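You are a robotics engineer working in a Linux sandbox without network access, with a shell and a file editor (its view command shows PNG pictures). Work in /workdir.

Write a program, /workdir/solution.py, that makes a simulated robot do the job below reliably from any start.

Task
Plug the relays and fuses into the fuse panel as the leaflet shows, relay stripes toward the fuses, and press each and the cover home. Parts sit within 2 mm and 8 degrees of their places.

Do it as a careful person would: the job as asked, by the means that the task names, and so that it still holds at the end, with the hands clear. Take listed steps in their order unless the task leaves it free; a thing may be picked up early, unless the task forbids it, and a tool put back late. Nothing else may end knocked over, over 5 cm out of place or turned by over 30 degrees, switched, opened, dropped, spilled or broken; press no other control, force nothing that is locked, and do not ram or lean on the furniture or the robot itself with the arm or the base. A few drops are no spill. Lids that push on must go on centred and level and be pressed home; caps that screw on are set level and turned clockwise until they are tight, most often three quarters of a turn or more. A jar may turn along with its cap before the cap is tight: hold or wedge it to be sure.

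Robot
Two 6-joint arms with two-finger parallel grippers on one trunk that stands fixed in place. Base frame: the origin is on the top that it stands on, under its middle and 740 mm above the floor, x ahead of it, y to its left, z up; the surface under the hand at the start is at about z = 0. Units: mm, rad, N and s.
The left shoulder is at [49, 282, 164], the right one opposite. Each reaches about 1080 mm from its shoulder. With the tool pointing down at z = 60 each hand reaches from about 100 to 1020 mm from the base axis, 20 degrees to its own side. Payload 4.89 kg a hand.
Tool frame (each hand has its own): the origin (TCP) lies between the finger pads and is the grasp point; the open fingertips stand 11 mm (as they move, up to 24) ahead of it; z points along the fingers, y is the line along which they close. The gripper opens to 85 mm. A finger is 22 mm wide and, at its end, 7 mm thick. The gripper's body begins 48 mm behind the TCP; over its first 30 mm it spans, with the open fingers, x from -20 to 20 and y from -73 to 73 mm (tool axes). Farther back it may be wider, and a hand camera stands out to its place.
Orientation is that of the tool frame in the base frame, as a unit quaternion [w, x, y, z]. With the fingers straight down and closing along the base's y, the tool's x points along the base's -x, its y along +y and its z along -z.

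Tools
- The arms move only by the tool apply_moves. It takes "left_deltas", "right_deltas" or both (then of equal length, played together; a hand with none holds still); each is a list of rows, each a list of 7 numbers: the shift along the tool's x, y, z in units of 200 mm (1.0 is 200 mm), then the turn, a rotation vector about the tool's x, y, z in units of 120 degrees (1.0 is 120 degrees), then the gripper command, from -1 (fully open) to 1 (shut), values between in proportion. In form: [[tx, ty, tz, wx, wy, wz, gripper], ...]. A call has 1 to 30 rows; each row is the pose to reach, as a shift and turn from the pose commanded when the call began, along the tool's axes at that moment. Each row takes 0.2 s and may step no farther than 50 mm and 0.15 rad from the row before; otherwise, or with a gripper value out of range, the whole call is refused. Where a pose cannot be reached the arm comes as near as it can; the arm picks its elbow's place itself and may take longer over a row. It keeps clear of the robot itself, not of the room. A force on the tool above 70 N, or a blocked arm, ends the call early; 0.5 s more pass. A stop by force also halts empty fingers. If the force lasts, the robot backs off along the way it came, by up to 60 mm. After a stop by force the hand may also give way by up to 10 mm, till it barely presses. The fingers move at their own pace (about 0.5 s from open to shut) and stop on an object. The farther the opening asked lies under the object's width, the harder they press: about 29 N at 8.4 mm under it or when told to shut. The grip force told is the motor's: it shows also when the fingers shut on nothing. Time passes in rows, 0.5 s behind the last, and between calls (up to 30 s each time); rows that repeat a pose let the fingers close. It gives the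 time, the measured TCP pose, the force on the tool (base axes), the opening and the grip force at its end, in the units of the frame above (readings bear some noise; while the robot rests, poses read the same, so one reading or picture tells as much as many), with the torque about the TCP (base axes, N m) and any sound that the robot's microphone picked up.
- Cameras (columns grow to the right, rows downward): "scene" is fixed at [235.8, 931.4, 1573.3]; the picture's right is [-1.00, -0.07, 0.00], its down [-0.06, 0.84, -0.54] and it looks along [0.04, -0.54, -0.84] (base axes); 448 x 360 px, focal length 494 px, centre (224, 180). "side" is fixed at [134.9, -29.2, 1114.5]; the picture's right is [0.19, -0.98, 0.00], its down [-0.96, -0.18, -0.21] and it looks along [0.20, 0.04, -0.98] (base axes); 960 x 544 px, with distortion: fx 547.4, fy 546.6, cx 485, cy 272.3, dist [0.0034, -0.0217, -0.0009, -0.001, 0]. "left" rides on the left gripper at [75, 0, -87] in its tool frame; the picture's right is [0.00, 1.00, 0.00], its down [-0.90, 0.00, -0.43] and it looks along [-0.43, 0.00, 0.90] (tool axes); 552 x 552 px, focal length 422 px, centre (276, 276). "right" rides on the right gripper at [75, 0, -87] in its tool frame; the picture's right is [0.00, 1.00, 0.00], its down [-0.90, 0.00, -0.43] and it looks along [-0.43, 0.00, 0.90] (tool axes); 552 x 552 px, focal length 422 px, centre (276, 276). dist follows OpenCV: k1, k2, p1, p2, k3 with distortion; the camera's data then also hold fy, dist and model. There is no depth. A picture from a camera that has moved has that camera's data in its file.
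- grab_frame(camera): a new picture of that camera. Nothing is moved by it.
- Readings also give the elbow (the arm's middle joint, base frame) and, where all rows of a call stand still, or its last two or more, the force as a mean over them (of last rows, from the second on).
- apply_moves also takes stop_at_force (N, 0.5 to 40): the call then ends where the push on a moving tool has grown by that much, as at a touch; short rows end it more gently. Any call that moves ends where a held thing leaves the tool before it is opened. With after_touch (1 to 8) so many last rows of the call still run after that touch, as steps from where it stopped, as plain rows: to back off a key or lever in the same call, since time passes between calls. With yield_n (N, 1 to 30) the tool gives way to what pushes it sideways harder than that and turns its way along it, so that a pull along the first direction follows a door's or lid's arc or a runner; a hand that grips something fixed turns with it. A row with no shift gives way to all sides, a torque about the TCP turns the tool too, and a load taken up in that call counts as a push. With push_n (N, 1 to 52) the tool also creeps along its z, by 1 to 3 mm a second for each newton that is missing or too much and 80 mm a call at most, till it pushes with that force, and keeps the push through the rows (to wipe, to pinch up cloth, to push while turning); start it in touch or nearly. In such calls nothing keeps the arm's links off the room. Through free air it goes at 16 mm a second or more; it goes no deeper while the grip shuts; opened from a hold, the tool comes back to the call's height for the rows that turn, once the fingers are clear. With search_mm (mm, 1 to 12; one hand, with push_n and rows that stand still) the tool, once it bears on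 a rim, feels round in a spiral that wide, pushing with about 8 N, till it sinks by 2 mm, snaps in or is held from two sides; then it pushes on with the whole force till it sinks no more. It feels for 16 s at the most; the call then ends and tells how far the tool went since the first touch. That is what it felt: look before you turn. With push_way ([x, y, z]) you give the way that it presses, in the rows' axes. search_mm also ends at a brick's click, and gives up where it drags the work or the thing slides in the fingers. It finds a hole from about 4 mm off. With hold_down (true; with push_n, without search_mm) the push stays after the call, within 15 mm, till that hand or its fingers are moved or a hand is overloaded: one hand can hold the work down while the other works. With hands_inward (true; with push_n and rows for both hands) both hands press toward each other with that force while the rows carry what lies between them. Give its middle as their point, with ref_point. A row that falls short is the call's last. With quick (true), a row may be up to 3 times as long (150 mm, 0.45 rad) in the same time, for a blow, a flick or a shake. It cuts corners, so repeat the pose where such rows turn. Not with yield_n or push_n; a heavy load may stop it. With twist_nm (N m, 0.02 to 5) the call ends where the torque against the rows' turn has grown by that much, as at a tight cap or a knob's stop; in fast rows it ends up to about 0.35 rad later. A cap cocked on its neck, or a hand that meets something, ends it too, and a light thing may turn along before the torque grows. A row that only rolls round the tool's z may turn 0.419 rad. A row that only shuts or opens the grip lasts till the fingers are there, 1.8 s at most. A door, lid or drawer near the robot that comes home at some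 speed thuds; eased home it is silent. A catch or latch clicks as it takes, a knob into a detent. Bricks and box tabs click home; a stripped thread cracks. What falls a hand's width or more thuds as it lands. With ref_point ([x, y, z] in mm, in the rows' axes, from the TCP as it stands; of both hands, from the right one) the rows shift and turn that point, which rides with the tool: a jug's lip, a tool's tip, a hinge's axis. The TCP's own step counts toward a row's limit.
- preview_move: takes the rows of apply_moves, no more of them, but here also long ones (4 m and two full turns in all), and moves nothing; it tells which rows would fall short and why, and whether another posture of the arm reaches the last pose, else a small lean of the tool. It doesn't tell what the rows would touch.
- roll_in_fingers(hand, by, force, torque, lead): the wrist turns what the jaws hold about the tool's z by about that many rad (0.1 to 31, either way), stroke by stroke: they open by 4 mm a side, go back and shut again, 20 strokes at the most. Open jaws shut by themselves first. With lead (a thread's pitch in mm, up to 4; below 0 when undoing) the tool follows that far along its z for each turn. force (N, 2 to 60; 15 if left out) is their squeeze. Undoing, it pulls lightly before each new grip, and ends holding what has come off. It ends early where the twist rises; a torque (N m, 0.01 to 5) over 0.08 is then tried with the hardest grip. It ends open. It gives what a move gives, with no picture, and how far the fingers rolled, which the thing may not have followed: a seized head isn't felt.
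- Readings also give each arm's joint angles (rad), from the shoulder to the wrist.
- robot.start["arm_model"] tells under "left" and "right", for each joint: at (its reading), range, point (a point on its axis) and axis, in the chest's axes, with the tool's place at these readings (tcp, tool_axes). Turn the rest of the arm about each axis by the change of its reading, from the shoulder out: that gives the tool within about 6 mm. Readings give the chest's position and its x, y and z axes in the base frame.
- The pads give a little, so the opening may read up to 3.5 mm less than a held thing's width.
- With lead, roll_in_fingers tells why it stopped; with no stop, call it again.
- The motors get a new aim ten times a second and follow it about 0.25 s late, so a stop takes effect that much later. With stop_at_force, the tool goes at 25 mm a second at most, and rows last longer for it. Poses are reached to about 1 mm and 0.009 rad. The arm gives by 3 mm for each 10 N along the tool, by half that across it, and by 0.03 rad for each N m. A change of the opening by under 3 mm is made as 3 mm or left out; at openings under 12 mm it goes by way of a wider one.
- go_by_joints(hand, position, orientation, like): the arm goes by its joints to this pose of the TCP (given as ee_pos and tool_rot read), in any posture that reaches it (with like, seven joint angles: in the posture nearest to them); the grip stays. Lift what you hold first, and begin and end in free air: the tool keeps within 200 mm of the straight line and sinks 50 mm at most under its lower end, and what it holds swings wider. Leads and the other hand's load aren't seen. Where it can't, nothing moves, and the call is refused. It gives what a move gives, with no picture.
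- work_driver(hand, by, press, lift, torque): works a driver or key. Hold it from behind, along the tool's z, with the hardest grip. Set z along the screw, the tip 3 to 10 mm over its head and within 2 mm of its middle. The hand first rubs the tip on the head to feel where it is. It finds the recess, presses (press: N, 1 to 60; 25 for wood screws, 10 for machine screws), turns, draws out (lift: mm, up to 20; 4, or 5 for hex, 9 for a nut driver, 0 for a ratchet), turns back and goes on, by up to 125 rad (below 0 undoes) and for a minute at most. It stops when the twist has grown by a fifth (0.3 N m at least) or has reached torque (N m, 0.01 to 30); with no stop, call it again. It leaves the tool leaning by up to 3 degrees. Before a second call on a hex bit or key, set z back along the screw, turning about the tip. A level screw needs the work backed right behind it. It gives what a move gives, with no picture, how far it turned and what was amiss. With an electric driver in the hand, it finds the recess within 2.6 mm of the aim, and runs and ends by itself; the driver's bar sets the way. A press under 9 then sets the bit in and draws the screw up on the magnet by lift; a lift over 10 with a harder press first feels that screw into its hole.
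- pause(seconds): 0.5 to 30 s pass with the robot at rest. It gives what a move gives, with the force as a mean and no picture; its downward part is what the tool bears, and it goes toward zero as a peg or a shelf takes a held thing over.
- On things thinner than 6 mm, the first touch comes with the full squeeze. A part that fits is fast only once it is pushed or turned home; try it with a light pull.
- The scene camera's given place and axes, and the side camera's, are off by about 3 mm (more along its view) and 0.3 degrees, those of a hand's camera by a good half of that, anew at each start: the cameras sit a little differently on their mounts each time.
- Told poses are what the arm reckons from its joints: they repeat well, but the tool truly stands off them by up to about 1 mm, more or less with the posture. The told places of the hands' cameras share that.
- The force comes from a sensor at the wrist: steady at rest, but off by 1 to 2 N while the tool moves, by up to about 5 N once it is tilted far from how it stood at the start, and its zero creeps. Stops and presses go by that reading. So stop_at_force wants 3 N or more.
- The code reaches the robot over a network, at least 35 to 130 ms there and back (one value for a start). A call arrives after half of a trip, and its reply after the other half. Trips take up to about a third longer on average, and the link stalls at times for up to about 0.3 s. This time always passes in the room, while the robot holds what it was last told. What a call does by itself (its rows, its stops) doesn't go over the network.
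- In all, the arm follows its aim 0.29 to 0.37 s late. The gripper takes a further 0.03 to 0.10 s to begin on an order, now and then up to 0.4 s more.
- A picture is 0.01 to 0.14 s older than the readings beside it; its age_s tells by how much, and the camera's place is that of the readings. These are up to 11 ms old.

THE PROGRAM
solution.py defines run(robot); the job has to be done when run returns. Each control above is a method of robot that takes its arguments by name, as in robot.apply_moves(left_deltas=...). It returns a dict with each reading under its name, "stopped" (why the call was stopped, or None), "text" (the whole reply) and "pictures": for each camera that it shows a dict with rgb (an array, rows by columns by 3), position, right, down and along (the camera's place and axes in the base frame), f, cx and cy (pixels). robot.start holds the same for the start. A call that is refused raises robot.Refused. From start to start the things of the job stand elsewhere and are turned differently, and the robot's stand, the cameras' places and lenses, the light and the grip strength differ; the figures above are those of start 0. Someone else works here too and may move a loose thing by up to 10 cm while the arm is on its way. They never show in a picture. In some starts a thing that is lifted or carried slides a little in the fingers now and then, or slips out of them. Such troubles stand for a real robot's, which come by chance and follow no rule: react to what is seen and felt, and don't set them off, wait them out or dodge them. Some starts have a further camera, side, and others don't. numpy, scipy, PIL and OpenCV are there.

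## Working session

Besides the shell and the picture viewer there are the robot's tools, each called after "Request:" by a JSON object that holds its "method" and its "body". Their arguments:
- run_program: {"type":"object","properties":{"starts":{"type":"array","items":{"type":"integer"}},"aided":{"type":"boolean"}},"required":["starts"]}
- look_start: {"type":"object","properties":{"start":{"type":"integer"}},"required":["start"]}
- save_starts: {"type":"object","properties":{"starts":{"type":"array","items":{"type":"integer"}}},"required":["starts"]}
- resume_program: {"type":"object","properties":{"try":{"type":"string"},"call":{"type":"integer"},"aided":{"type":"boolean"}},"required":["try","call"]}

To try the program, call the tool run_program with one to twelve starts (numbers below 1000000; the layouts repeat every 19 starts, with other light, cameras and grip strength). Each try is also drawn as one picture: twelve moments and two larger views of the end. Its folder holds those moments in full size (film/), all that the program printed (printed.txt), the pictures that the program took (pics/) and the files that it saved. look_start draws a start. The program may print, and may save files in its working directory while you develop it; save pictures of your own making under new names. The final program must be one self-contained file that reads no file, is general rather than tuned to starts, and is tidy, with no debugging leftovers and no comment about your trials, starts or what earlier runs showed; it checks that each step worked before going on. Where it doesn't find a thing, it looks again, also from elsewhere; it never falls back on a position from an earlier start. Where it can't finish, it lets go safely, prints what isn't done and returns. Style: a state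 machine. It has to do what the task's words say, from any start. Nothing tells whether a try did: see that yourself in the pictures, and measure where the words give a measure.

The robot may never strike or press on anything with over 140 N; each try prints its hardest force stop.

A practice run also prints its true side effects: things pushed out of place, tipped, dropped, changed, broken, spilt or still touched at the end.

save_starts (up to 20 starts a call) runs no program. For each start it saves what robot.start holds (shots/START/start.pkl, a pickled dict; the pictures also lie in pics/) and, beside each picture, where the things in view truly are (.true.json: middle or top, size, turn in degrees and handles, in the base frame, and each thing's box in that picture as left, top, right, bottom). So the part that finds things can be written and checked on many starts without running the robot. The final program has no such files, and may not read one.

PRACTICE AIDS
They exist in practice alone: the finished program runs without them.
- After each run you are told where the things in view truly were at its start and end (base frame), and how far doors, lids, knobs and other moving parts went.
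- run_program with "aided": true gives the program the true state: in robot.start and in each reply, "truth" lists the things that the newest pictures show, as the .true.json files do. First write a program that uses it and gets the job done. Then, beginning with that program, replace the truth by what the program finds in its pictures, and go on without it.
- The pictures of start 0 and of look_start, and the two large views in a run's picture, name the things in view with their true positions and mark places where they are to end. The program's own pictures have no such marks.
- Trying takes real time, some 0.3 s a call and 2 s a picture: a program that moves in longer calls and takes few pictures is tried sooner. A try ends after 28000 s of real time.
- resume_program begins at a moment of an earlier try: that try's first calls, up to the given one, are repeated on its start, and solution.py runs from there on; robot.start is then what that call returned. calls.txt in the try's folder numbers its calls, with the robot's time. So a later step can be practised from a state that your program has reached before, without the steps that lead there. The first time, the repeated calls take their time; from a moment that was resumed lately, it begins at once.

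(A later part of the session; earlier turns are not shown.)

```bash
cd /workdir; ls; wc -l src/*.py; cat src/h_plan.py
```

```text
build.sh
dev
pics
runs
shots
solution.py
src
start0
work
  137 src/a_geometry.py
   99 src/b_things.py
  244 src/c_body.py
   87 src/d_arm.py
  180 src/e_picture.py
  163 src/f_fit.py
  277 src/g_find.py
  237 src/h_plan.py
  137 src/i_rig.py
  404 src/j_job.py
 1965 total
# --------------------------------------------------------------------------------------
# Planning how to take, carry and drag things
# --------------------------------------------------------------------------------------

HOVER = 40.0
LET_GO_HEIGHT = 4.0
SELF_MARGINS = (55.0, 30.0, 12.0)
GRIP_WIDTH = {"fuse": 29.1, "relay": 28.0, "cover": 42.0}
# Points (across, up) on a side face that the pads should cover. A fuse is held by its lip.
GRIP_ZONE = {"fuse": grid(np.linspace(-4, 4, 7), (-0.5, -1.5, -2.5, -6, -10)),
             "relay": grid(np.linspace(-12, 12, 7), (-2, -5, -9, -13, -17, -22)),
             "cover": grid((-36, -22, -9, -3, 3, 9, 22, 36), (5, 10, 15, 20, 25))}
CLOSING_TURNS = {"fuse": [0], "relay": [0, 90], "cover": [0]}
# The attitudes in which a thing may be laid down to be taken anew.
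LAID_DOWN = {kind: [(LYING[kind][0] @ turn(Z, roll * DEG), LYING[kind][1]) for roll in rolls]
             for kind, rolls in (("fuse", [0, 180]), ("relay", [0, 90, 180, 270]), ("cover", [0]))}
LAID_DOWN["relay"].append(ON_ITS_PINS)
STEEPEST_LEAN = 61 * DEG


@dataclass
class Move:
    """Takes a thing with the tool at grasp, in the thing's frame, and brings it to the goal."""
    arm: Arm
    grasp: np.ndarray
    opening: float
    goal: np.ndarray
    merit: float = 0.0
    plugs_in: bool = False


def finger_height(tools, gap):
    return placed(tools, finger_points(gap))[..., 2].min(axis=-1)


def upright_enough(tools):
    return -tools[..., 2, 2] > math.cos(STEEPEST_LEAN)


def grasps_of(kind, rests):
    """Tool poses in a thing's frame, and the share of its grip zone that the pads cover at each.

    Each rest is a pose of the thing and the height that the fingers must stay above there.
    """
    zone, width = GRIP_ZONE[kind], GRIP_WIDTH[kind]
    zone, tip = np.c_[np.zeros(len(zone)), zone], fingertip(width)
    reach = np.abs(zone[:, 1]).max() / 2 + 6
    quarter, lean, flip, across = grid(CLOSING_TURNS[kind], range(0, 360, 5), (0, 180), np.linspace(-reach, reach, 11)).T
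    sides = turn(Z, quarter * DEG)
    grasps = (sides @ shift(zone.mean(axis=0)) @ turn(X, lean * DEG) @ frame(Y, -Z) @ turn(Z, flip * DEG)
              @ shift(across[:, None] * X + (12 - tip) * Z))
    usable = np.all([upright_enough(pose @ grasps) for pose, _ in rests], axis=0)
    grasps, sides = grasps[usable], sides[usable]
    back = np.zeros(len(grasps))
    for pose, floor in rests:
        tools = pose @ grasps
        back = np.maximum(back, (floor - finger_height(tools, width)) / -tools[:, 2, 2])
    back = back + np.array([[0], [2], [4], [8], [12], [16]])
    grasps = grasps @ shift(-back[..., None] * Z)
    pads = placed(inverse(grasps) @ sides, zone)
    holds = (ramp(PAD_HALF_WIDTH - np.abs(pads[..., 0]), -1, 1) * ramp(tip - pads[..., 2], -1, 1)).mean(axis=-1)
    return grasps.reshape(-1, 4, 4), holds.ravel()


def varied(grasps, merits, count):
    """The numbers of the best grasps, no two of them of nearly the same attitude."""
    chosen, merits = [], merits.copy()
    while len(chosen) < count and (merits > 0).any():
        chosen.append(merits.argmax())
        merits[apart(grasps[chosen[-1]], grasps)[1] < 0.25] = -1
    return chosen


class Planner:
    """Finds ways to handle one thing among the others."""

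    def __init__(self, thing, others, homes, rooms, failures):
        self.thing, self.others, self.homes, self.rooms, self.failures = thing, others, homes, rooms, failures
        self.kind, self.width, self.arms = thing.kind, GRIP_WIDTH[thing.kind], list(rooms)
        self.panel = next(other for other in others if other.kind == "panel")
        self.on_edge = self.kind == "fuse" and abs(thing.pose[2, 1]) < 0.3
        self.rest = (thing.pose, floor_under(thing.centre, others) + 1.5)

    def spare(self, arm, tools, opening, shuts=True):
        """The room that is left when the hand comes straight down to each of these poses and shuts there."""
        room, shut = self.rooms[arm], finger_points(self.width) if opening and shuts else None
        spare = room.clearance(arm.chain, tools, opening, shut, on_table=True)
        for height in (HOVER, 12):
            free = spare > 0
            spare[free] = np.minimum(spare[free], room.clearance(arm.chain, raised(tools[free], height), opening, shut))
        for failed_arm, failed in self.failures:
            if failed_arm is arm and len(tools):
                distance, angle = apart(failed, tools)
                spare[(distance < 20) & (angle < 0.2)] = -1
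        return spare

    def picks(self, arm, pose, grasps, holds):
        """The merit of each grasp, below zero where it can't be taken, and the opening for it."""
        tools = pose @ grasps
        merits, openings = np.full(len(tools), -1.0), np.zeros(len(tools))
        for play, bonus in ((16, 0.15), (9, 0.0)):
            opening = self.width + play
            spare = self.spare(arm, tools, opening)
            for height in (10, 20):
                fingers = placed(raised(tools, height), finger_points(opening))
                spare[SHAPES[self.kind][0].moved(pose).distance(fingers).min(axis=-1) < 2] = -1
            merit = np.where(spare > 1, holds + bonus + np.minimum(spare, 7) / 20, -1)
            openings[merit > merits], merits = opening, np.maximum(merit, merits)
        return merits, openings

    def plug_grasps(self, arm, rest, home):
        """The grasps of a resting thing with which an arm can also plug it in."""
        home = raised(home, LET_GO_HEIGHT)
        grasps, holds = grasps_of(self.kind, [rest, (home, PANEL_TOP + LET_GO_HEIGHT + 1)])
        grasps, holds = grasps[holds > 0.4], holds[holds > 0.4]
        spare = self.spare(arm, home @ grasps, self.width + 9)
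        usable = spare > 1.5
        if self.rooms[arm].self_margin == SELF_MARGINS[-1]:
            # As a last resort the fingers may brush a neighbour's sides.
            usable = self.spare(arm, home @ grasps, self.width + 9, shuts=False) > 1.5
        return grasps[usable], (holds + np.clip(spare, 0, 7) / 15)[usable]

    def direct(self):
        """The best move that takes the thing straight to one of its homes, or None."""
        moves = []
        for (rank, arm), home in itertools.product(enumerate(self.arms), self.homes[:2 * self.thing.facing_known]):
            grasps, holds = self.plug_grasps(arm, self.rest, home)
            merits, openings = self.picks(arm, self.thing.pose, grasps, holds)
            if (merits > 0).any():
                best = merits.argmax()
                moves.append(Move(arm, grasps[best], openings[best], home, merits[best] - 0.05 * rank, True))
        return max(moves, key=lambda move: move.merit, default=None)

    def free_places(self):
        """Places on the table with room around them, the handiest first."""
        places = grid(np.arange(90, 640, 30), np.arange(-540, 541, 30), [8])
        room = np.min([box.distance(places) for other in self.others for box in other.boxes()], axis=0)
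        inside = -TABLE.moved(self.panel.pose).distance(places - 100 * Z)
        cost = length(places - self.panel.centre) + 0.5 * length(places - self.thing.centre) - 2 * np.minimum(room, 80)
        return places[np.argsort(cost)][((room > 45) & (inside > 80))[np.argsort(cost)]]

    def final_grasps(self, attitude):
        """A few arms and grasps that would plug the thing in from this attitude."""
        found = []
        for arm, home in itertools.product(self.arms, self.homes):
            grasps, holds = self.plug_grasps(arm, (at_rest(self.kind, attitude, 0, 0, 0), 1.5), home)
            found += [(arm, grasps[index]) for index in varied(grasps, holds, 4)]
        return found

    def handy_picks(self, arm, rests):
        """A few good moves of different attitude that only take the thing up."""
        grasps, holds = grasps_of(self.kind, rests)
        grasps, holds = grasps[holds > 0.25], holds[holds > 0.25]
        merits, openings = self.picks(arm, rests[0][0], grasps, holds - 0.5 * (1 + (rests[0][0] @ grasps)[:, 2, 2]))
        return [Move(arm, grasps[index], openings[index], None, merits[index]) for index in varied(grasps, merits, 6)]

    def fetch(self):
        """A move that lays the thing down where it can be taken for plugging in, or None."""
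        places = self.free_places()
        for attitude in sorted(LAID_DOWN[self.kind], key=lambda attitude: -attitude[0][2, :3] @ self.thing.pose[2, :3]):
            rests = [self.rest, (at_rest(self.kind, attitude, 0, 0, 0), 1.5)]
            moves = sorted((move for arm in self.arms for move in self.handy_picks(arm, rests)),
                           key=lambda move: -move.merit)
            finals = self.final_grasps(attitude) if moves else []
            for first in range(0, len(places) if finals else 0, 40):
                x, y, yaw = np.array([(*place[:2], yaw * DEG) for place in places[first:first + 40]
                                      for yaw in range(0, 360, 30)]).T
                goals, usable = at_rest(self.kind, attitude, x, y, yaw), np.zeros(len(x), bool)
                for arm, grasp in finals:
                    usable[~usable] = self.spare(arm, goals[~usable] @ grasp, self.width + 16) > 9
                for move in moves:
                    free = goals[usable][self.spare(move.arm, goals[usable] @ move.grasp, self.width + 16) > 6]
                    if len(free):
                        # The hand should not have to swing far with its load.
                        joints = move.arm.chain.solve(np.array([self.thing.pose, *free]) @ move.grasp)[0]
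                        move.goal = free[np.argmin(np.abs(joints[1:] - joints[0]).sum(axis=-1)
                                                   + np.linspace(0, 2, len(free)))]
                        return move
        return None

    def slides(self):
        """Shifts over the table that meet nothing, those that leave most room beside the thing first."""
        thing = self.thing
        boxes = POST + [box for other in self.others for box in other.boxes()]
        bearing, distance = grid(np.arange(0, 360, 10) * DEG, (20, 35, 60, 100, 160)).T
        slides = distance[:, None] * turn(Z, bearing)[:, :3, 0]

        def gaps(points):
            return np.min([box.distance(points).min(axis=-1) for box in boxes], axis=0)

        points = placed(thing.pose, outline_points(self.kind)[::2])
        passing = gaps(points + np.linspace(0, 1, 15)[:, None, None, None] * slides[:, None])
        rubbing = np.maximum(np.minimum(passing[0], 2) - passing.min(axis=0), 0)
        across = thing.pose[:3, :2].T[np.abs(thing.pose[2, :2]).argmin()]
        beside = placed(upright(*thing.centre[:2], heading(across), thing.centre[2]), grid((-26, 26), (-11, 11), [0]))
        inward = length(thing.centre - self.panel.centre) - length(thing.centre + slides - self.panel.centre)
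        merits = (np.minimum(gaps(beside + slides[:, None]), 18) + 0.3 * np.minimum(passing[-1], 20)
                  + 0.05 * inward - 0.05 * distance - 8 * rubbing)
        merits[TABLE.moved(self.panel.pose).distance((thing.centre + slides) * (1, 1, 0) - 100 * Z) > -50] = -np.inf
        if self.on_edge:
            # A fuse that stands on an edge is to be tipped over.
            merits[(np.abs(unit(slides) @ thing.pose[:3, 1]) < 0.7) | (distance > 60)] = -np.inf
        chosen = []
        while len(chosen) < 10 and merits.max() > -15:
            chosen.append(slides[merits.argmax()])
            merits[length(slides - chosen[-1]) < 0.4 * length(chosen[-1])] = -np.inf
        return chosen

    def drag(self):
        """A move that slides the thing under the shut fingertips, if it can to where it can be taken; or None."""
        thing = self.thing
        if (self.rooms[self.arms[0]].self_margin > SELF_MARGINS[-1] and not self.on_edge
                and any(self.handy_picks(arm, [self.rest]) for arm in self.arms)):
            return None
        top = thing.centre + (60 - min(entry_depth(box, thing.centre + 60 * Z, -Z) for box in thing.boxes())) * Z
        lean, bearing, spin = grid((0, 18, 36, 52), range(0, 360, 30), range(0, 360, 45)).T * DEG
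        tools = turn(Z, bearing) @ turn(Y, lean) @ turn(Z, spin - bearing) @ FINGERS_DOWN
        tips = placed(tools, finger_points(0))
        lowest = np.exp(tips[..., 2].min(axis=-1, keepdims=True) - tips[..., 2])[..., None]
        tools = shift(top - np.sum(tips * lowest, axis=1) / lowest.sum(axis=1)) @ tools
        starts = {arm: self.spare(arm, raised(tools, 2), 0) for arm in self.arms}
        moves = []
        for slide, arm in itertools.product(self.slides(), self.arms):
            spare = starts[arm].copy()
            for share in (1, 0.66, 0.33):
                free = spare > 1
                spare[free] = np.minimum(spare[free], self.spare(arm, shift(share * slide + 2 * Z) @ tools[free], 0))
            if spare.max() > 1:
                best = np.where(spare > 1, np.minimum(spare, 6) - 20 * lean, -np.inf).argmax()
                move = Move(arm, inverse(thing.pose) @ tools[best], 0.0, shift(slide) @ thing.pose)
                rest = (shift(0.9 * slide) @ thing.pose, self.rest[1])
                if any(self.handy_picks(taker, [rest]) for taker in self.arms):
                    return move
                moves.append(move)
        return min(moves, key=lambda move: length(origin_of(move.goal) - self.panel.centre), default=None)
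```

```bash
cd /workdir; cat src/a_geometry.py src/b_things.py src/c_body.py
```

```text
"""Plugs the relays and fuses into the fuse panel, presses each home and fits the cover.

Lengths are in mm, angles in rad, forces in N. Poses are 4 x 4 matrices in the base frame;
most helpers also take stacks of them.
"""
import enum
import itertools
import math
from dataclasses import dataclass, field

import cv2
import numpy as np
from scipy import ndimage
from scipy.optimize import least_squares
from scipy.spatial.transform import Rotation

# --------------------------------------------------------------------------------------
# Geometry
# --------------------------------------------------------------------------------------

X, Y, Z = np.eye(3)
DEG = math.pi / 180
CORNERS = np.array(list(itertools.product((-1.0, 1.0), repeat=3)))


def length(v):
    return np.linalg.norm(v, axis=-1)


def unit(v):
    return v / np.maximum(length(v), 1e-9)[..., None]


def dot(a, b):
    return np.sum(a * b, axis=-1)


def pose_of(axes=np.eye(3), origin=(0.0, 0.0, 0.0)):
    axes, origin = np.asarray(axes, float), np.asarray(origin, float)
    pose = np.zeros(np.broadcast_shapes(axes.shape[:-2], origin.shape[:-1]) + (4, 4))
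    pose[..., :3, :3], pose[..., :3, 3], pose[..., 3, 3] = axes, origin, 1.0
    return pose


def shift(offset):
    return pose_of(origin=offset)


def turn(axis, angle=1.0):
    """The turn about an axis through the origin, by the angle times the axis' length."""
    vector = np.asarray(angle, float)[..., None] * axis
    axes = Rotation.from_rotvec(vector.reshape(-1, 3)).as_matrix()
    return pose_of(axes.reshape(vector.shape + (3,)))


def turn_vector(pose):
    axes = pose[..., :3, :3]
    return Rotation.from_matrix(axes.reshape(-1, 3, 3)).as_rotvec().reshape(axes.shape[:-1])


def frame(x, z, origin=(0.0, 0.0, 0.0)):
    x, z = np.broadcast_arrays(x, z)
    return pose_of(np.stack([x, np.cross(z, x), z], axis=-1), origin)


def inverse(pose):
    axes = np.swapaxes(pose[..., :3, :3], -1, -2)
    return pose_of(axes, -(axes @ pose[..., :3, 3:])[..., 0])


def placed(pose, points):
    """Points (n, 3) given in a frame, as seen from outside it."""
    return points @ np.swapaxes(pose[..., :3, :3], -1, -2) + pose[..., None, :3, 3]


def origin_of(pose):
    return pose[..., :3, 3]


def raised(pose, height):
    return shift(np.asarray(height, float)[..., None] * Z) @ pose


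def upright(x, y, yaw, z=0.0):
    return shift(np.stack(np.broadcast_arrays(x, y, z), axis=-1)) @ turn(Z, yaw)


def heading(v):
    return np.arctan2(v[..., 1], v[..., 0])


def between(start, goal, shares):
    """Poses on the straight way from start to goal."""
    shares = np.asarray(shares, float)
    poses = start @ turn(turn_vector(inverse(start) @ goal), shares)
    poses[..., :3, 3] = origin_of(start) + shares[..., None] * (origin_of(goal) - origin_of(start))
    return poses


def apart(a, b):
    """The distance and the angle between two poses."""
    step = inverse(a) @ b
    return length(origin_of(step)), length(turn_vector(step))


def nudged(pose, twist):
    """The pose after a small shift and turn (six numbers) in its own axes."""
    twist = np.asarray(twist, float)
    return pose @ shift(twist[..., :3]) @ turn(twist[..., 3:])


def grid(*ranges):
    return np.array(list(itertools.product(*ranges)), float)


@dataclass
class Box:
    pose: np.ndarray
    half: np.ndarray

    @classmethod
    def spanning(cls, low, high):
        low, high = np.array(low, float), np.array(high, float)
        return cls(shift((low + high) / 2), (high - low) / 2)

    def moved(self, pose):
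        return Box(pose @ self.pose, self.half)

    def corners(self):
        return placed(self.pose, CORNERS * self.half)

    def distance(self, points):
        """How far points lie outside the box; below zero inside it."""
        excess = np.abs((points - origin_of(self.pose)) @ self.pose[:3, :3]) - self.half
        return length(np.maximum(excess, 0)) + np.minimum(excess.max(axis=-1), 0)


# --------------------------------------------------------------------------------------
# The things of the job
# --------------------------------------------------------------------------------------

# The panel's frame lies in its top face, x from the fuse row toward the relay row. A part's
# frame lies in the middle of its top face and is parallel to the panel's once it is plugged
# in. The other things have theirs on the table, under their middle. The table is given in the
# panel's frame, the wall in the leaflet's.
PANEL_TOP = 26.0
PIN_LENGTH = 11.0
FUSE_ROW, FUSE_PITCH, FUSE_HEIGHT = -30.0, 27.0, 22.0
RELAY_ROW, RELAY_PITCH, RELAY_HEIGHT = 34.0, 48.0, 27.6
COVER_HEIGHT = 28.0
ON_LEAFLET = shift((-96, 0, 0)) @ turn(Y, -60 * DEG)
LEAFLET_BOARD = Box.spanning((0, -210, -2), (306, 210, 0)).moved(ON_LEAFLET)
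TABLE = Box.spanning((-420, -610, -200), (430, 610, -PANEL_TOP))
GROUND = Box.spanning((-2000, -2000, -200), (2000, 2000, 0))
WALL = Box.spanning((115, -2000, 0), (600, 2000, 2000))

SHAPES = {
    "fuse": [Box.spanning((-14.4, -4.2, -22), (14.4, 4.2, 0)),
             Box.spanning((-12.2, -1.5, -33), (12.2, 1.5, -22))],
    "relay": [Box.spanning((-14.15, -14.15, -27.6), (14.15, 14.15, 0)),
              Box.spanning((-11, -9, -38.6), (9, 9, -27.6))],
    "cover": [Box.spanning((-21, -114, 0), (21, 114, COVER_HEIGHT))],
    "panel": [Box.spanning((-64, -124, -PANEL_TOP), (58, 124, 0)),
              Box.spanning((-14, -142, -PANEL_TOP), (14, 142, -16)),
              Box.spanning((58, 76, -PANEL_TOP), (74, 100, 0))]
             + [Box.spanning((-45, y - 2.5, 0), (-15, y + 2.5, 8)) for y in (-109, 109)],
    "relay block": [Box.spanning((-60, -85, 0), (60, 85, 21))],
    "fuse block": [Box.spanning((-60, -78, 0), (60, 78, 21))],
    "leaflet": [Box.spanning((0, -210, -150), (306, 210, 0)).moved(ON_LEAFLET),
                Box.spanning((-97, -212, 0), (97, 212, 3))],
}
# A part at rest: how it is turned, and how high the middle of its body is above the support.
LYING = {"fuse": (turn(X, 88 * DEG), 4.2), "relay": (turn(X, 90 * DEG), 14.0), "cover": (np.eye(4), 14.0)}
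ON_ITS_PINS = (np.eye(4), 24.8)
STANDING = {"fuse": [(turn(Y, 90 * DEG), 14.2), (turn(X, 180 * DEG), 11.0)],
            "relay": [(turn(X, 180 * DEG), 13.8), ON_ITS_PINS],
            "cover": []}

# The leaflet's steps in their order: kind, colour and socket, counted from the left.
STEPS = [("relay", "black", 0), ("relay", "black", 2), ("relay", "blue", 1), ("relay", "blue", 4),
         ("relay", "white", 3), ("fuse", "yellow", 1), ("fuse", "yellow", 6), ("fuse", "green", 0),
         ("fuse", "green", 3), ("fuse", "orange", 4), ("fuse", "orange", 7), ("fuse", "red", 2),
         ("fuse", "blue", 5)]


def home_on_panel(kind, socket):
    """The pose, in the panel's frame, of a part or the cover that is pressed home."""
    if kind == "fuse":
        return shift((FUSE_ROW, (3.5 - socket) * FUSE_PITCH, FUSE_HEIGHT))
    if kind == "relay":
        return shift((RELAY_ROW, (2 - socket) * RELAY_PITCH, RELAY_HEIGHT))
    return shift((FUSE_ROW, 0, 0))


@dataclass(eq=False)
class Thing:
    kind: str
    pose: np.ndarray
    colour: str = ""
    facing_known: bool = False

    @property
    def name(self):
        return f"{self.colour} {self.kind}".strip()

    def boxes(self):
        return [box.moved(self.pose) for box in SHAPES[self.kind]]

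    @property
    def centre(self):
        """The middle of its body."""
        return origin_of(self.pose @ SHAPES[self.kind][0].pose)


def at_rest(kind, attitude, x, y, yaw, floor=0.0):
    """Poses of a part that rests in an attitude with its middle over these places."""
    tilt, height = attitude
    return upright(x, y, yaw, floor + height) @ tilt @ inverse(SHAPES[kind][0].pose)


def floor_under(point, things):
    """The height of the flat top that lies under a point."""
    tops = [box.corners()[:, 2].max() for thing in things if thing.kind not in ("fuse", "relay", "leaflet")
            for box in thing.boxes()[:1] if box.distance(np.array([*point[:2], box.pose[2, 3]])) < 0]
    return max(tops, default=0.0)


def outline_points(kind):
    """Points on a thing's surface, in its frame, that stand for it in collision checks."""
    points = []
    for box in SHAPES[kind]:
        ranges = [np.linspace(-h, h, 2 + int(h // 10)) for h in box.half]
        points.append(placed(box.pose, grid(*ranges)))
    return np.vstack(points)


# --------------------------------------------------------------------------------------
# The robot's body: kinematics and room to move
# --------------------------------------------------------------------------------------

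UPPER_ARM, FOREARM, WRIST_SIDEWAYS, WRIST_AHEAD, WRIST_TO_TCP = 425.0, 392.2, 133.3, 99.7, 242.0
FINGERS_DOWN = np.diag([-1.0, 1.0, -1.0, 1.0])
CAMERA_PITCH = 25.5 * DEG
CAMERA_ON_TOOL = shift((75, 0, -87)) @ turn(Y, -CAMERA_PITCH) @ turn(Z, 90 * DEG)
WIDE_OPEN = 85.0
PAD_HALF_WIDTH = 11.0
# Distance behind the fingertip, and the finger's thickness and half width there.
FINGER_PROFILE = [(0, 7.5, 11), (3, 8.5, 11), (6, 10, 11), (12, 12.5, 11), (19, 15, 11),
                  (26, 18.5, 11), (36, 25, 14), (47, 33, 19)]
POST = [Box.spanning((-44, -44, 0), (44, 44, 70)), Box.spanning((-95, -34, 60), (38, 34, 110)),
        Box.spanning((-20, -25, 84), (77, 25, 114)), Box.spanning((-500, -25, 100), (25, 25, 1200))]
# Joint angles that keep an idle arm high and its shoulder turned one of three ways.
PARKINGS = [np.array([swing, -0.15, 1.2, 1.05, math.pi / 2, 0.0]) for swing in (-0.6, -1.4, 0.15)]


def fingertip(gap):
    """How far the fingertips stand ahead of the TCP at this opening."""
    return math.sqrt(57.5 ** 2 - (gap / 2 - 5.7) ** 2) - 33.7


def finger_points(gap):
    rows = [(across * half, side * (gap / 2 + depth), fingertip(gap) - back)
            for back, thickness, half in FINGER_PROFILE for depth in (0, thickness)
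            for across in (-1, -0.5, 0, 0.5, 1) for side in (-1, 1)
            if (back < 10 or across in (-1, 0, 1)) and (depth or back < 40)]
    return np.array(rows)


def hand_spheres(gap):
    """The gripper behind its fingers as spheres (x, y, z, radius) in the tool's frame."""
    rows = [(0, y, -62, 22) for y in (-54, -27, 0, 27, 54)]
    rows += [(0, side * (gap / 2 + 15), -40, 19) for side in (-1, 1)]
    rows += [(0, 0, z, 40) for z in (-100, -125, -150)]
    rows += [(50, 0, -112, 18)] + [(x, y, -98, 21) for x in (72, 90) for y in (-10, 10)]
    rows += [(-45, y, z, 13) for y in (-10, 10) for z in (-88, -108)]
    return np.array(rows, float)


def sphere_gaps(a, b):
    """The least gap between two sets of spheres, for each entry of the stack."""
    first, second = a[..., :3], b[..., :3]
    squares = (dot(first, first)[..., :, None] + dot(second, second)[..., None, :]
               - 2 * first @ np.swapaxes(second, -1, -2))
    return (np.sqrt(np.maximum(squares, 0)) - a[..., :, None, 3] - b[..., None, :, 3]).min(axis=(-2, -1))


class Chain:
    """The six joints of one arm."""

    def __init__(self, name, start):
        model = start["arm_model"][name]
        self.side = 1.0 if name == "left" else -1.0
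        self.base = np.array(start["chest position"]) + model["point"][0]
        self.limits = np.delete(np.array(model["range"]), 2, axis=0)

    def links(self, q):
        """The elbow, the wrist's root, the sideways axis, the wrist's axis and the tool's pose."""
        swing = turn(Z, -self.side * q[..., 0])
        ahead, sideways = swing[..., :3, 0], -self.side * swing[..., :3, 1]
        slopes = np.cumsum(q[..., 1:3], axis=-1)[..., None]
        limbs = np.sin(slopes) * ahead[..., None, :] + np.cos(slopes) * Z
        elbow = self.base + UPPER_ARM * limbs[..., 0, :]
        root = elbow + FOREARM * limbs[..., 1, :]
        wrist = swing @ turn(Y, q[..., 1] + q[..., 2] - q[..., 3])
        tool = (wrist @ turn(X, self.side * (q[..., 4] - math.pi / 2))
                @ turn(Z, self.side * q[..., 5]) @ FINGERS_DOWN)
        tool[..., :3, 3] = (root + WRIST_SIDEWAYS * sideways + WRIST_AHEAD * wrist[..., :3, 0]
                            + WRIST_TO_TCP * tool[..., :3, 2])
        return elbow, root, sideways, wrist[..., :3, 0], tool

    def tool(self, q):
        return self.links(q)[-1]

    def solve(self, tool):
        """Joint angles for tool poses, and whether each is within comfortable reach."""
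        along = tool[..., :3, 2]
        centre = origin_of(tool) - WRIST_TO_TCP * along - self.base
        radius = length(centre[..., :2])
        yaw = heading(centre) + self.side * np.arcsin(np.minimum(WRIST_SIDEWAYS / radius, 1))
        swing = turn(Z, yaw)
        ahead, left = swing[..., :3, 0], swing[..., :3, 1]
        axis = unit(np.cross(along, left))
        pitch = np.arctan2(-axis[..., 2], dot(axis, ahead))
        root = centre - WRIST_AHEAD * axis
        out, up = dot(root, ahead), root[..., 2]
        cosine = (out ** 2 + up ** 2 - UPPER_ARM ** 2 - FOREARM ** 2) / (2 * UPPER_ARM * FOREARM)
        bend = np.arccos(np.clip(cosine, -1, 1))
        lean = np.arctan2(out, up) - np.arctan2(FOREARM * np.sin(bend), UPPER_ARM + FOREARM * np.cos(bend))
        tip = np.arccos(np.clip(-self.side * dot(along, left), -1, 1))
        rest = inverse(swing @ turn(Y, pitch) @ turn(X, self.side * (tip - math.pi / 2))) @ tool @ FINGERS_DOWN
        q = np.stack([-self.side * yaw, lean, bend, lean + bend - pitch, tip,
                      self.side * heading(rest[..., :3, 0])], axis=-1)
        inside = (q > self.limits[:, 0] + 0.06) & (q < self.limits[:, 1] - 0.06)
        return q, inside.all(axis=-1) & (radius > 175) & (np.abs(bend - 1.55) < 1.2) & (np.sin(tip) > 0.3)

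    def foot(self):
        return np.array([(*self.base[:2], z, r) for z, r in ((20, 78), (100, 63), (180, 63))])

    def spheres(self, q, gap):
        """The shoulder with the upper arm, the forearm, the wrist and the hand, as spheres."""
        elbow, root, sideways, axis, tool = self.links(q)
        base = np.broadcast_to(self.base, elbow.shape)
        corner = root + WRIST_SIDEWAYS * sideways
        centre, along = corner + WRIST_AHEAD * axis, tool[..., :3, 2]

        def rod(start, end, count, radius):
            centres = np.moveaxis(np.linspace(start, end, count), 0, -2)
            return np.concatenate([centres, np.full(centres.shape[:-1] + (1,), radius)], axis=-1)

        upper = [rod(base + 90 * sideways, base + 155 * sideways, 2, 64),
                 rod(base + 138 * sideways, elbow + 138 * sideways, 8, 57)]
        fore = [rod(elbow + 15 * sideways, elbow + 155 * sideways, 3, 64), rod(elbow, root, 8, 46)]
        wrist = [rod(root - 10 * sideways, corner, 4, 44), rod(corner + 50 * axis, centre, 2, 44),
                 rod(centre - 20 * along, centre + 70 * along, 3, 44)]
        hand = hand_spheres(gap)
        radii = np.broadcast_to(hand[:, 3:], elbow.shape[:-1] + hand[:, 3:].shape)
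        hand = [placed(tool, hand[:, :3]), radii]
        return [np.concatenate(group, axis=-2) for group in (upper, fore, wrist)] + [np.concatenate(hand, -1)]

    def whole(self, q, gap):
        """All that moves, fingers included, as one set of spheres."""
        tool = self.tool(q)
        tips = placed(tool, grid([0], (-gap / 2 - 8, gap / 2 + 8), (-15, 10)))
        tips = np.concatenate([tips, np.full(tips.shape[:-1] + (1,), 18.0)], axis=-1)
        return np.concatenate(self.spheres(q, gap) + [tips], axis=-2)


@dataclass
class Room:
    """What an arm has to keep clear of: boxes, and the other arm in one of some postures."""
    boxes: list
    postures: list
    self_margin: float

    HAND_MARGIN, ARM_MARGIN = 2.0, 10.0

    def clearance(self, chain, tools, gap, load=None, on_table=False):
        """The room to spare at each tool pose, far below zero where it is out of reach.

        The load is given as points in the tool's frame. With on_table, the fingers and the
        load may come right down to the table.
        """
        q, reached = chain.solve(tools)
        spare = np.full(reached.shape, -1000.0)
        if not reached.any():
            return spare
        q, tools = q[reached], tools[reached]
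        upper, fore, wrist, hand = chain.spheres(q, gap)
        fine = finger_points(gap) if load is None else np.vstack([finger_points(gap), load])
        points = placed(tools, fine)
        arm = np.concatenate([upper, fore, wrist], axis=-2)
        lowest = points[..., 2].min(axis=-1)
        least = np.where(lowest > -0.5, 100.0, lowest) if on_table else lowest
        for spheres, margin in ((hand, self.HAND_MARGIN), (arm, self.ARM_MARGIN)):
            least = np.minimum(least, (spheres[..., 2] - spheres[..., 3]).min(axis=-1) - margin)
        reach = length(fine).max()
        for box in POST + self.boxes:
            distance = box.distance(origin_of(tools))
            near = distance < reach + 40
            if near.any():
                least[near] = np.minimum(least[near], box.distance(points[near]).min(axis=-1))
            for spheres, margin, extent in ((hand, self.HAND_MARGIN, 230), (arm, self.ARM_MARGIN, 2000)):
                near = (distance < extent) & ((spheres[..., 2] - spheres[..., 3]).min(axis=-1)
                                              < box.corners()[:, 2].max() + 40)
                if near.any():
                    gaps = box.distance(spheres[near, :, :3]) - spheres[near, :, 3]
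                    least[near] = np.minimum(least[near], gaps.min(axis=-1) - margin)
        tips = np.concatenate([points[:, ::7], np.zeros(points[:, ::7].shape[:-1] + (1,))], axis=-1)
        grip = np.concatenate([hand, tips], axis=-2)
        ends = np.concatenate([grip, wrist], axis=-2)
        clear = least > -5
        grip, ends, whole = grip[clear], ends[clear], np.concatenate([grip, arm], axis=-2)[clear]
        others = np.max([sphere_gaps(whole, posture) for posture in self.postures], axis=0)
        gaps = [sphere_gaps(ends, upper[clear]), sphere_gaps(ends, chain.foot()), sphere_gaps(grip, fore[clear]),
                others + 0.25 * self.self_margin]
        posts = [(box.distance(whole[..., :3]) - whole[..., 3]).min(axis=-1) - 0.4 * self.self_margin for box in POST]
        least[clear] = np.min([least[clear], *posts, np.min(gaps, axis=0) - self.self_margin], axis=0)
        spare[reached] = least
        return spare

    def route(self, chain, start, goal, gap, load=None):
        """A dense path of tool poses from start to goal that stays as low as it can, or None."""
        ends = np.array([start, goal])
        spares = self.clearance(chain, ends, gap, load)
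        if spares[1] < 0:
            return None

        def leg(*choices):
            """The first free path through one of these lists of stops."""
            for stops, straight in itertools.product(choices, (True, False)):
                path = np.concatenate([sweep(chain, a, b, straight) for a, b in zip(stops, stops[1:])])
                # The margin grows from what the ends leave to its full size.
                away = length((origin_of(path)[:, None] - origin_of(ends))[..., :2])
                margins = np.minimum((spares - 1 + 0.08 * away).min(axis=1), 12)
                if (all((self.clearance(chain, path[::step], gap, load) >= margins[::step]).all() for step in (8, 1))
                        and np.abs(np.diff(chain.solve(path)[0], axis=0)).max() < 0.4):
                    return list(path)
            return []

        for lift in (0, 20, 45, 80, 140, 220, 350):
            path = leg([start, raised(start, lift), raised(goal, lift), goal])
            if path:
            stops = waypoints(chain, ends, min(ends[:, 2, 3].min(), 250) + lift)
            for stop in stops[self.clearance(chain, stops, gap, load) > 15][:6 * (lift > 20)]:
                there = leg([start, raised(start, max(stop[2, 3] - start[2, 3], 0)), stop], [start, stop])
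                back = there and leg([stop, raised(goal, max(stop[2, 3] - goal[2, 3], 0)), goal], [stop, goal])
                if back:
                    return np.array(there + back)
        return None


def waypoints(chain, ends, height):
    """Poses with the fingers down in the open middle of the table, those nearest to the way first."""
    joints = chain.solve(ends)[0]
    stops = shift(grid((200, 300, 400, 500), chain.side * np.array([-60, 60, 180, 300]), [height])) @ FINGERS_DOWN
    stops = stops @ turn(Z, chain.side * (joints[:, 5].mean() - chain.solve(stops)[0][:, 5]))
    return stops[np.argsort(length(chain.solve(stops)[0][:, None] - joints).sum(axis=1))]


def sweep(chain, start, goal, straight):
    """Poses that turn as the joints would, along a line or along the joints' own arc."""
    ends = chain.solve(np.array([start, goal]))[0]
    count = 2 + int(max(apart(start, goal)[0] / 12, np.abs(ends[1] - ends[0]).sum() / 0.05))
    poses = chain.tool(np.linspace(*ends, count))
    line = np.linspace(origin_of(start), origin_of(goal), count)
    kept = slice(0, 3) if straight else slice(2, 3)
    poses[:, kept, 3] = line[:, kept]
    poses[0], poses[-1] = start, goal
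    return poses


def view_poses(target, distance, tilts, bearings):
    """Tool poses whose camera looks at the target, tilted from straight down toward a bearing."""
    tilt, bearing = grid(tilts, bearings).T
    tools = turn(Z, bearing) @ turn(Y, CAMERA_PITCH - tilt) @ FINGERS_DOWN
    cameras = tools @ CAMERA_ON_TOOL
    return shift(target - distance * cameras[:, :3, 2] - origin_of(cameras)) @ tools
```

```bash
cd /workdir; cat src/d_arm.py src/i_rig.py
```

```text
# --------------------------------------------------------------------------------------
# Driving one arm
# --------------------------------------------------------------------------------------

class Arm:
    """Turns tool poses into rows of apply_moves and keeps the newest readings."""

    MAX_ROWS, ROW_LENGTH, ROW_TURN = 24, 42.0, 0.125

    def __init__(self, robot, name):
        self.robot, self.name = robot, name
        self.chain = Chain(name, robot.start)
        self.reply = robot.start
        self.aim = self.pose
        self.opening = WIDE_OPEN
        self.camera_error = np.zeros(6)

    @property
    def pose(self):
        w, x, y, z = self.reply[self.name + "_tool_rot"]
        return pose_of(Rotation.from_quat([x, y, z, w]).as_matrix(), self.reply[self.name + "_ee_pos"])

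    @property
    def joints(self):
        return np.delete(self.reply[self.name + "_joint angles"], 2)

    @property
    def gap(self):
        return self.reply[self.name + "_finger_gap"]

    def rows(self, poses):
        steps = inverse(self.aim) @ np.array(poses)
        grip = np.full((len(steps), 1), 1 - 2 * self.opening / WIDE_OPEN)
        rows = np.hstack([origin_of(steps) / 200, turn_vector(steps) / (120 * DEG), grip])
        return {self.name + "_deltas": rows.tolist()}

    def can_follow(self, path, then=()):
        """Whether the robot's own check lets the arm run along a path and on through some more poses."""
        picked = np.unique(np.linspace(0, len(path) - 1, 30 - len(then)).astype(int))
        try:
            return "fall short" not in self.robot.preview_move(**self.rows([*path[picked], *then]))["text"]
        except self.robot.Refused:
            return False

    def send(self, poses, **options):
        """One call through these poses. Tells whether it ran to its end."""
        try:
            self.reply = self.robot.apply_moves(**self.rows(poses), **options)
        except self.robot.Refused:
            return False
        ended = not self.reply["stopped"]
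        distance, angle = apart(poses[-1], self.pose)
        # The commanded pose is not told: track it, and draw it toward the readings.
        trusted = ended and "push_n" not in options and distance < 1.6 and angle < 0.02
        self.aim = between(poses[-1], self.pose, 0.3 if trusted else 1.0)
        return ended

    def follow(self, path):
        """Runs along a dense path in as few rows as the limits allow."""
        rows, last = [], self.aim
        for here, ahead in zip(path, [*path[1:], None]):
            if ahead is None:
                rows += [here, here]
                break
            distance, angle = apart(last, ahead)
            corner = apart(here, ahead)[0] < 1e-6 < apart(last, here)[0]
            if corner or distance > self.ROW_LENGTH or angle > self.ROW_TURN:
                rows += [here] * (2 if corner else 1)
                last = here
        while rows:
            batch, rows = rows[:self.MAX_ROWS - 2], rows[self.MAX_ROWS - 2:]
            if (not self.send([between(self.aim, batch[0], 0.5), *batch, batch[-1]])
                    or apart(batch[-1], self.pose)[0] > 8):
                return False
        return True

    def line(self, goal, step=25.0, rest=1, **options):
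        """Goes straight to a pose nearby, in rows of about that length."""
        distance, angle = apart(self.aim, goal)
        count = min(max(1, math.ceil(max(distance / step, angle / 0.1))), self.MAX_ROWS - rest)
        return self.send(between(self.aim, goal, [*np.arange(1, count + 1) / count] + [1] * rest), **options)

    def grip(self, opening):
        self.opening = opening
        self.send([self.aim] * 3)


# --------------------------------------------------------------------------------------
# Both arms among the things on the table
# --------------------------------------------------------------------------------------

# What is kept clear of until the table has been seen, and the layer that no route enters.
UNKNOWN_TABLE = [Box.spanning((400, -350, 0), (900, 400, 275)), Box.spanning((-100, -700, 0), (900, 700, 50))]
UNKNOWN_WALL = Box.spanning((640, -2000, 0), (1200, 2000, 2000))
LOW_LAYER = Box.spanning((-2000, -2000, 0), (2000, 2000, 30))
NEXT_TABLES = [Box.spanning((x, side * 1160 - 500, -PANEL_TOP), (600, side * 1160 + 500, top))
               for side in (-1, 1) for x, top in ((-600, 50), (170, 280))]


class Rig:
    """Moves the arms about without touching anything, and takes pictures."""

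    def __init__(self, robot):
        self.robot = robot
        self.arms = [Arm(robot, "left"), Arm(robot, "right")]
        self.things, self.keep_out = [], list(UNKNOWN_TABLE)
        self.table_colours = {}

    def other(self, arm):
        return self.arms[1 - self.arms.index(arm)]

    def room(self, arm, margin, things=None, postures=PARKINGS):
        other = self.other(arm)
        boxes = [box for thing in (self.things if things is None else things) for box in thing.boxes()]
        return Room(self.keep_out + boxes,
                    [np.vstack([other.chain.foot(), other.chain.whole(q, WIDE_OPEN)]) for q in postures], margin)

    def route(self, arm, goal, posture, margin, load=None):
        room = self.room(arm, margin, postures=[posture])
        room.boxes.append(LOW_LAYER)
        return room.route(arm.chain, arm.aim, goal, max(arm.opening, arm.gap), load)

    def park(self, arm, parkings=PARKINGS):
        for margin, q in itertools.product(SELF_MARGINS, parkings):
            path = self.route(arm, arm.chain.tool(q), self.other(arm).joints, margin)
            if path is not None and (arm.can_follow(path) or margin == SELF_MARGINS[-1]):
                arm.opening = WIDE_OPEN if arm.gap > 60 else arm.opening
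                if arm.follow(path):
                    return True
        return False

    def go(self, arm, goal, load=None, then=()):
        """Brings the tool to a pose from which it can go on to these, with the other arm out of its way."""
        other = self.other(arm)
        self.arms = [arm, other]
        parkings = sorted(PARKINGS, key=lambda q: length(q - other.joints))
        for margin, q in itertools.product(SELF_MARGINS, parkings):
            path = self.route(arm, goal, q, margin, load)
            if (path is not None and (length(q - other.joints) < 0.1 or self.park(other, [q]))
                    and arm.can_follow(path, then)):
                return arm.follow(path)
        return False

    def shoot(self, arm):
        """A shot of a hand's camera, and where the robot was when it was taken."""
        other = self.other(arm)
        spheres = np.vstack([arm.chain.foot(), other.chain.foot(), other.chain.whole(other.joints, other.gap),
                             *arm.chain.spheres(arm.joints, arm.gap)[:2]])
        return self.robot.grab_frame(camera=arm.name)["pictures"][arm.name], arm.gap, spheres

    def picture(self, arm, hidden_by, exposure=None):
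        shot, gap, spheres = exposure or self.shoot(arm)
        picture = Picture(shot, self.table_colours[arm.name], arm.camera_error, gap, spheres)
        picture.hide(hidden_by)
        return picture

    def sight(self, arm, tools, points, things):
        """For each tool pose, which of the points its camera would see."""
        cameras = tools @ CAMERA_ON_TOOL
        own = np.concatenate(arm.chain.spheres(arm.chain.solve(tools)[0], WIDE_OPEN)[:3], axis=-2)
        fixed = np.vstack([arm.chain.foot(), self.other(arm).chain.foot()])
        seen = in_frame(cameras, points)
        for row, eye, spheres in zip(seen, origin_of(cameras), own):
            row &= ~blocked(eye, points, np.vstack([spheres, fixed]))
            for box in POST + [box for thing in things for box in thing.boxes()]:
                row &= entry_depth(box, eye, points - eye) > 1
        return seen

    def open_views(self, arm, tools, margin):
        room = self.room(arm, margin)
        room.boxes.append(LOW_LAYER)
        return tools[room.clearance(arm.chain, tools, WIDE_OPEN) > 8]

    def look(self, target, direction, distance, hidden_by, earlier=(), arms=None):
        """A picture of a point from about that direction and distance, unlike the earlier ones; or None."""
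        tools = np.concatenate([view_poses(target, distance + more, np.array([8, 24, 40, 54]) * DEG,
                                           np.arange(0, 360, 20) * DEG) for more in (0, 70)])
        near = [thing for thing in hidden_by if min(box.distance(target) for box in thing.boxes()) < 150]
        points = target + grid((-12, 0, 12), (-12, 0, 12), [4])
        offers = []
        for margin, (rank, arm) in itertools.product(SELF_MARGINS[:2], enumerate(arms or self.arms)):
            views = self.open_views(arm, tools, margin)
            if len(views):
                rays = origin_of(views @ CAMERA_ON_TOOL) - target
                travel = np.abs(arm.chain.solve(views)[0] - arm.joints).max(axis=-1)
                merits = (3 * unit(rays) @ direction + 3 * self.sight(arm, views, points, near).mean(axis=-1)
                          - 0.08 * travel - length(rays) / 300 - 0.1 * rank + margin / 100)
                for picture in earlier:
                    likeness = unit(rays) @ unit(picture.eye - target)
                    merits -= np.where(likeness > 0.99, np.inf, 1.5 * ramp(likeness, 0.88, 0.97))
                offers += [(merits[index], arm, views[index]) for index in np.argsort(-merits)[:3]
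                           if np.isfinite(merits[index])]
        for _, arm, view in sorted(offers, key=lambda offer: -offer[0])[:4]:
            arm.opening = WIDE_OPEN
            if self.go(arm, view):
                return self.picture(arm, hidden_by)
        return None

    def scan(self, hidden_by):
        """Pictures that cover the table, each time from other places."""
        cells = grid(np.arange(-60, 720, 40), np.arange(-620, 661, 40), [10])
        worth = np.where((np.abs(cells[:, 1]) < 480) & (cells[:, 0] < 600), 1, 0.35)
        seen, exposures = np.zeros(len(cells)), []
        for arm in list(self.arms):
            arm.opening = WIDE_OPEN
            targets = grid((80, 230, 380, 530), arm.chain.side * np.array([0, 160, 320, 480]), [0])
            targets[:, :2] += RANDOM.uniform(-30, 30, 2)
            bearings = (np.arange(8) + RANDOM.uniform()) * 45 * DEG
            views = np.concatenate([view_poses(target, 430, [0, 22 * DEG], bearings) for target in targets])
            views = self.open_views(arm, views, SELF_MARGINS[0])
            sights = self.sight(arm, views, cells, []) & (arm.chain.side * cells[:, 1] > -60)
            for _ in range(7):
                gains = sights @ (worth * 0.35 ** seen)
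                best = np.argmax(gains / (3 + np.abs(arm.chain.solve(views)[0] - arm.joints).max(axis=-1)))
                if self.go(arm, views[best]):
                    exposures.append((arm, self.shoot(arm)))
                    seen += sights[best]
                sights[best] = False
        for arm in self.arms:
            if arm.name not in self.table_colours:
                self.table_colours[arm.name] = table_colour([shot for by, (shot, _, _) in exposures if by is arm])
        return [self.picture(arm, hidden_by, exposure) for arm, exposure in exposures]
```

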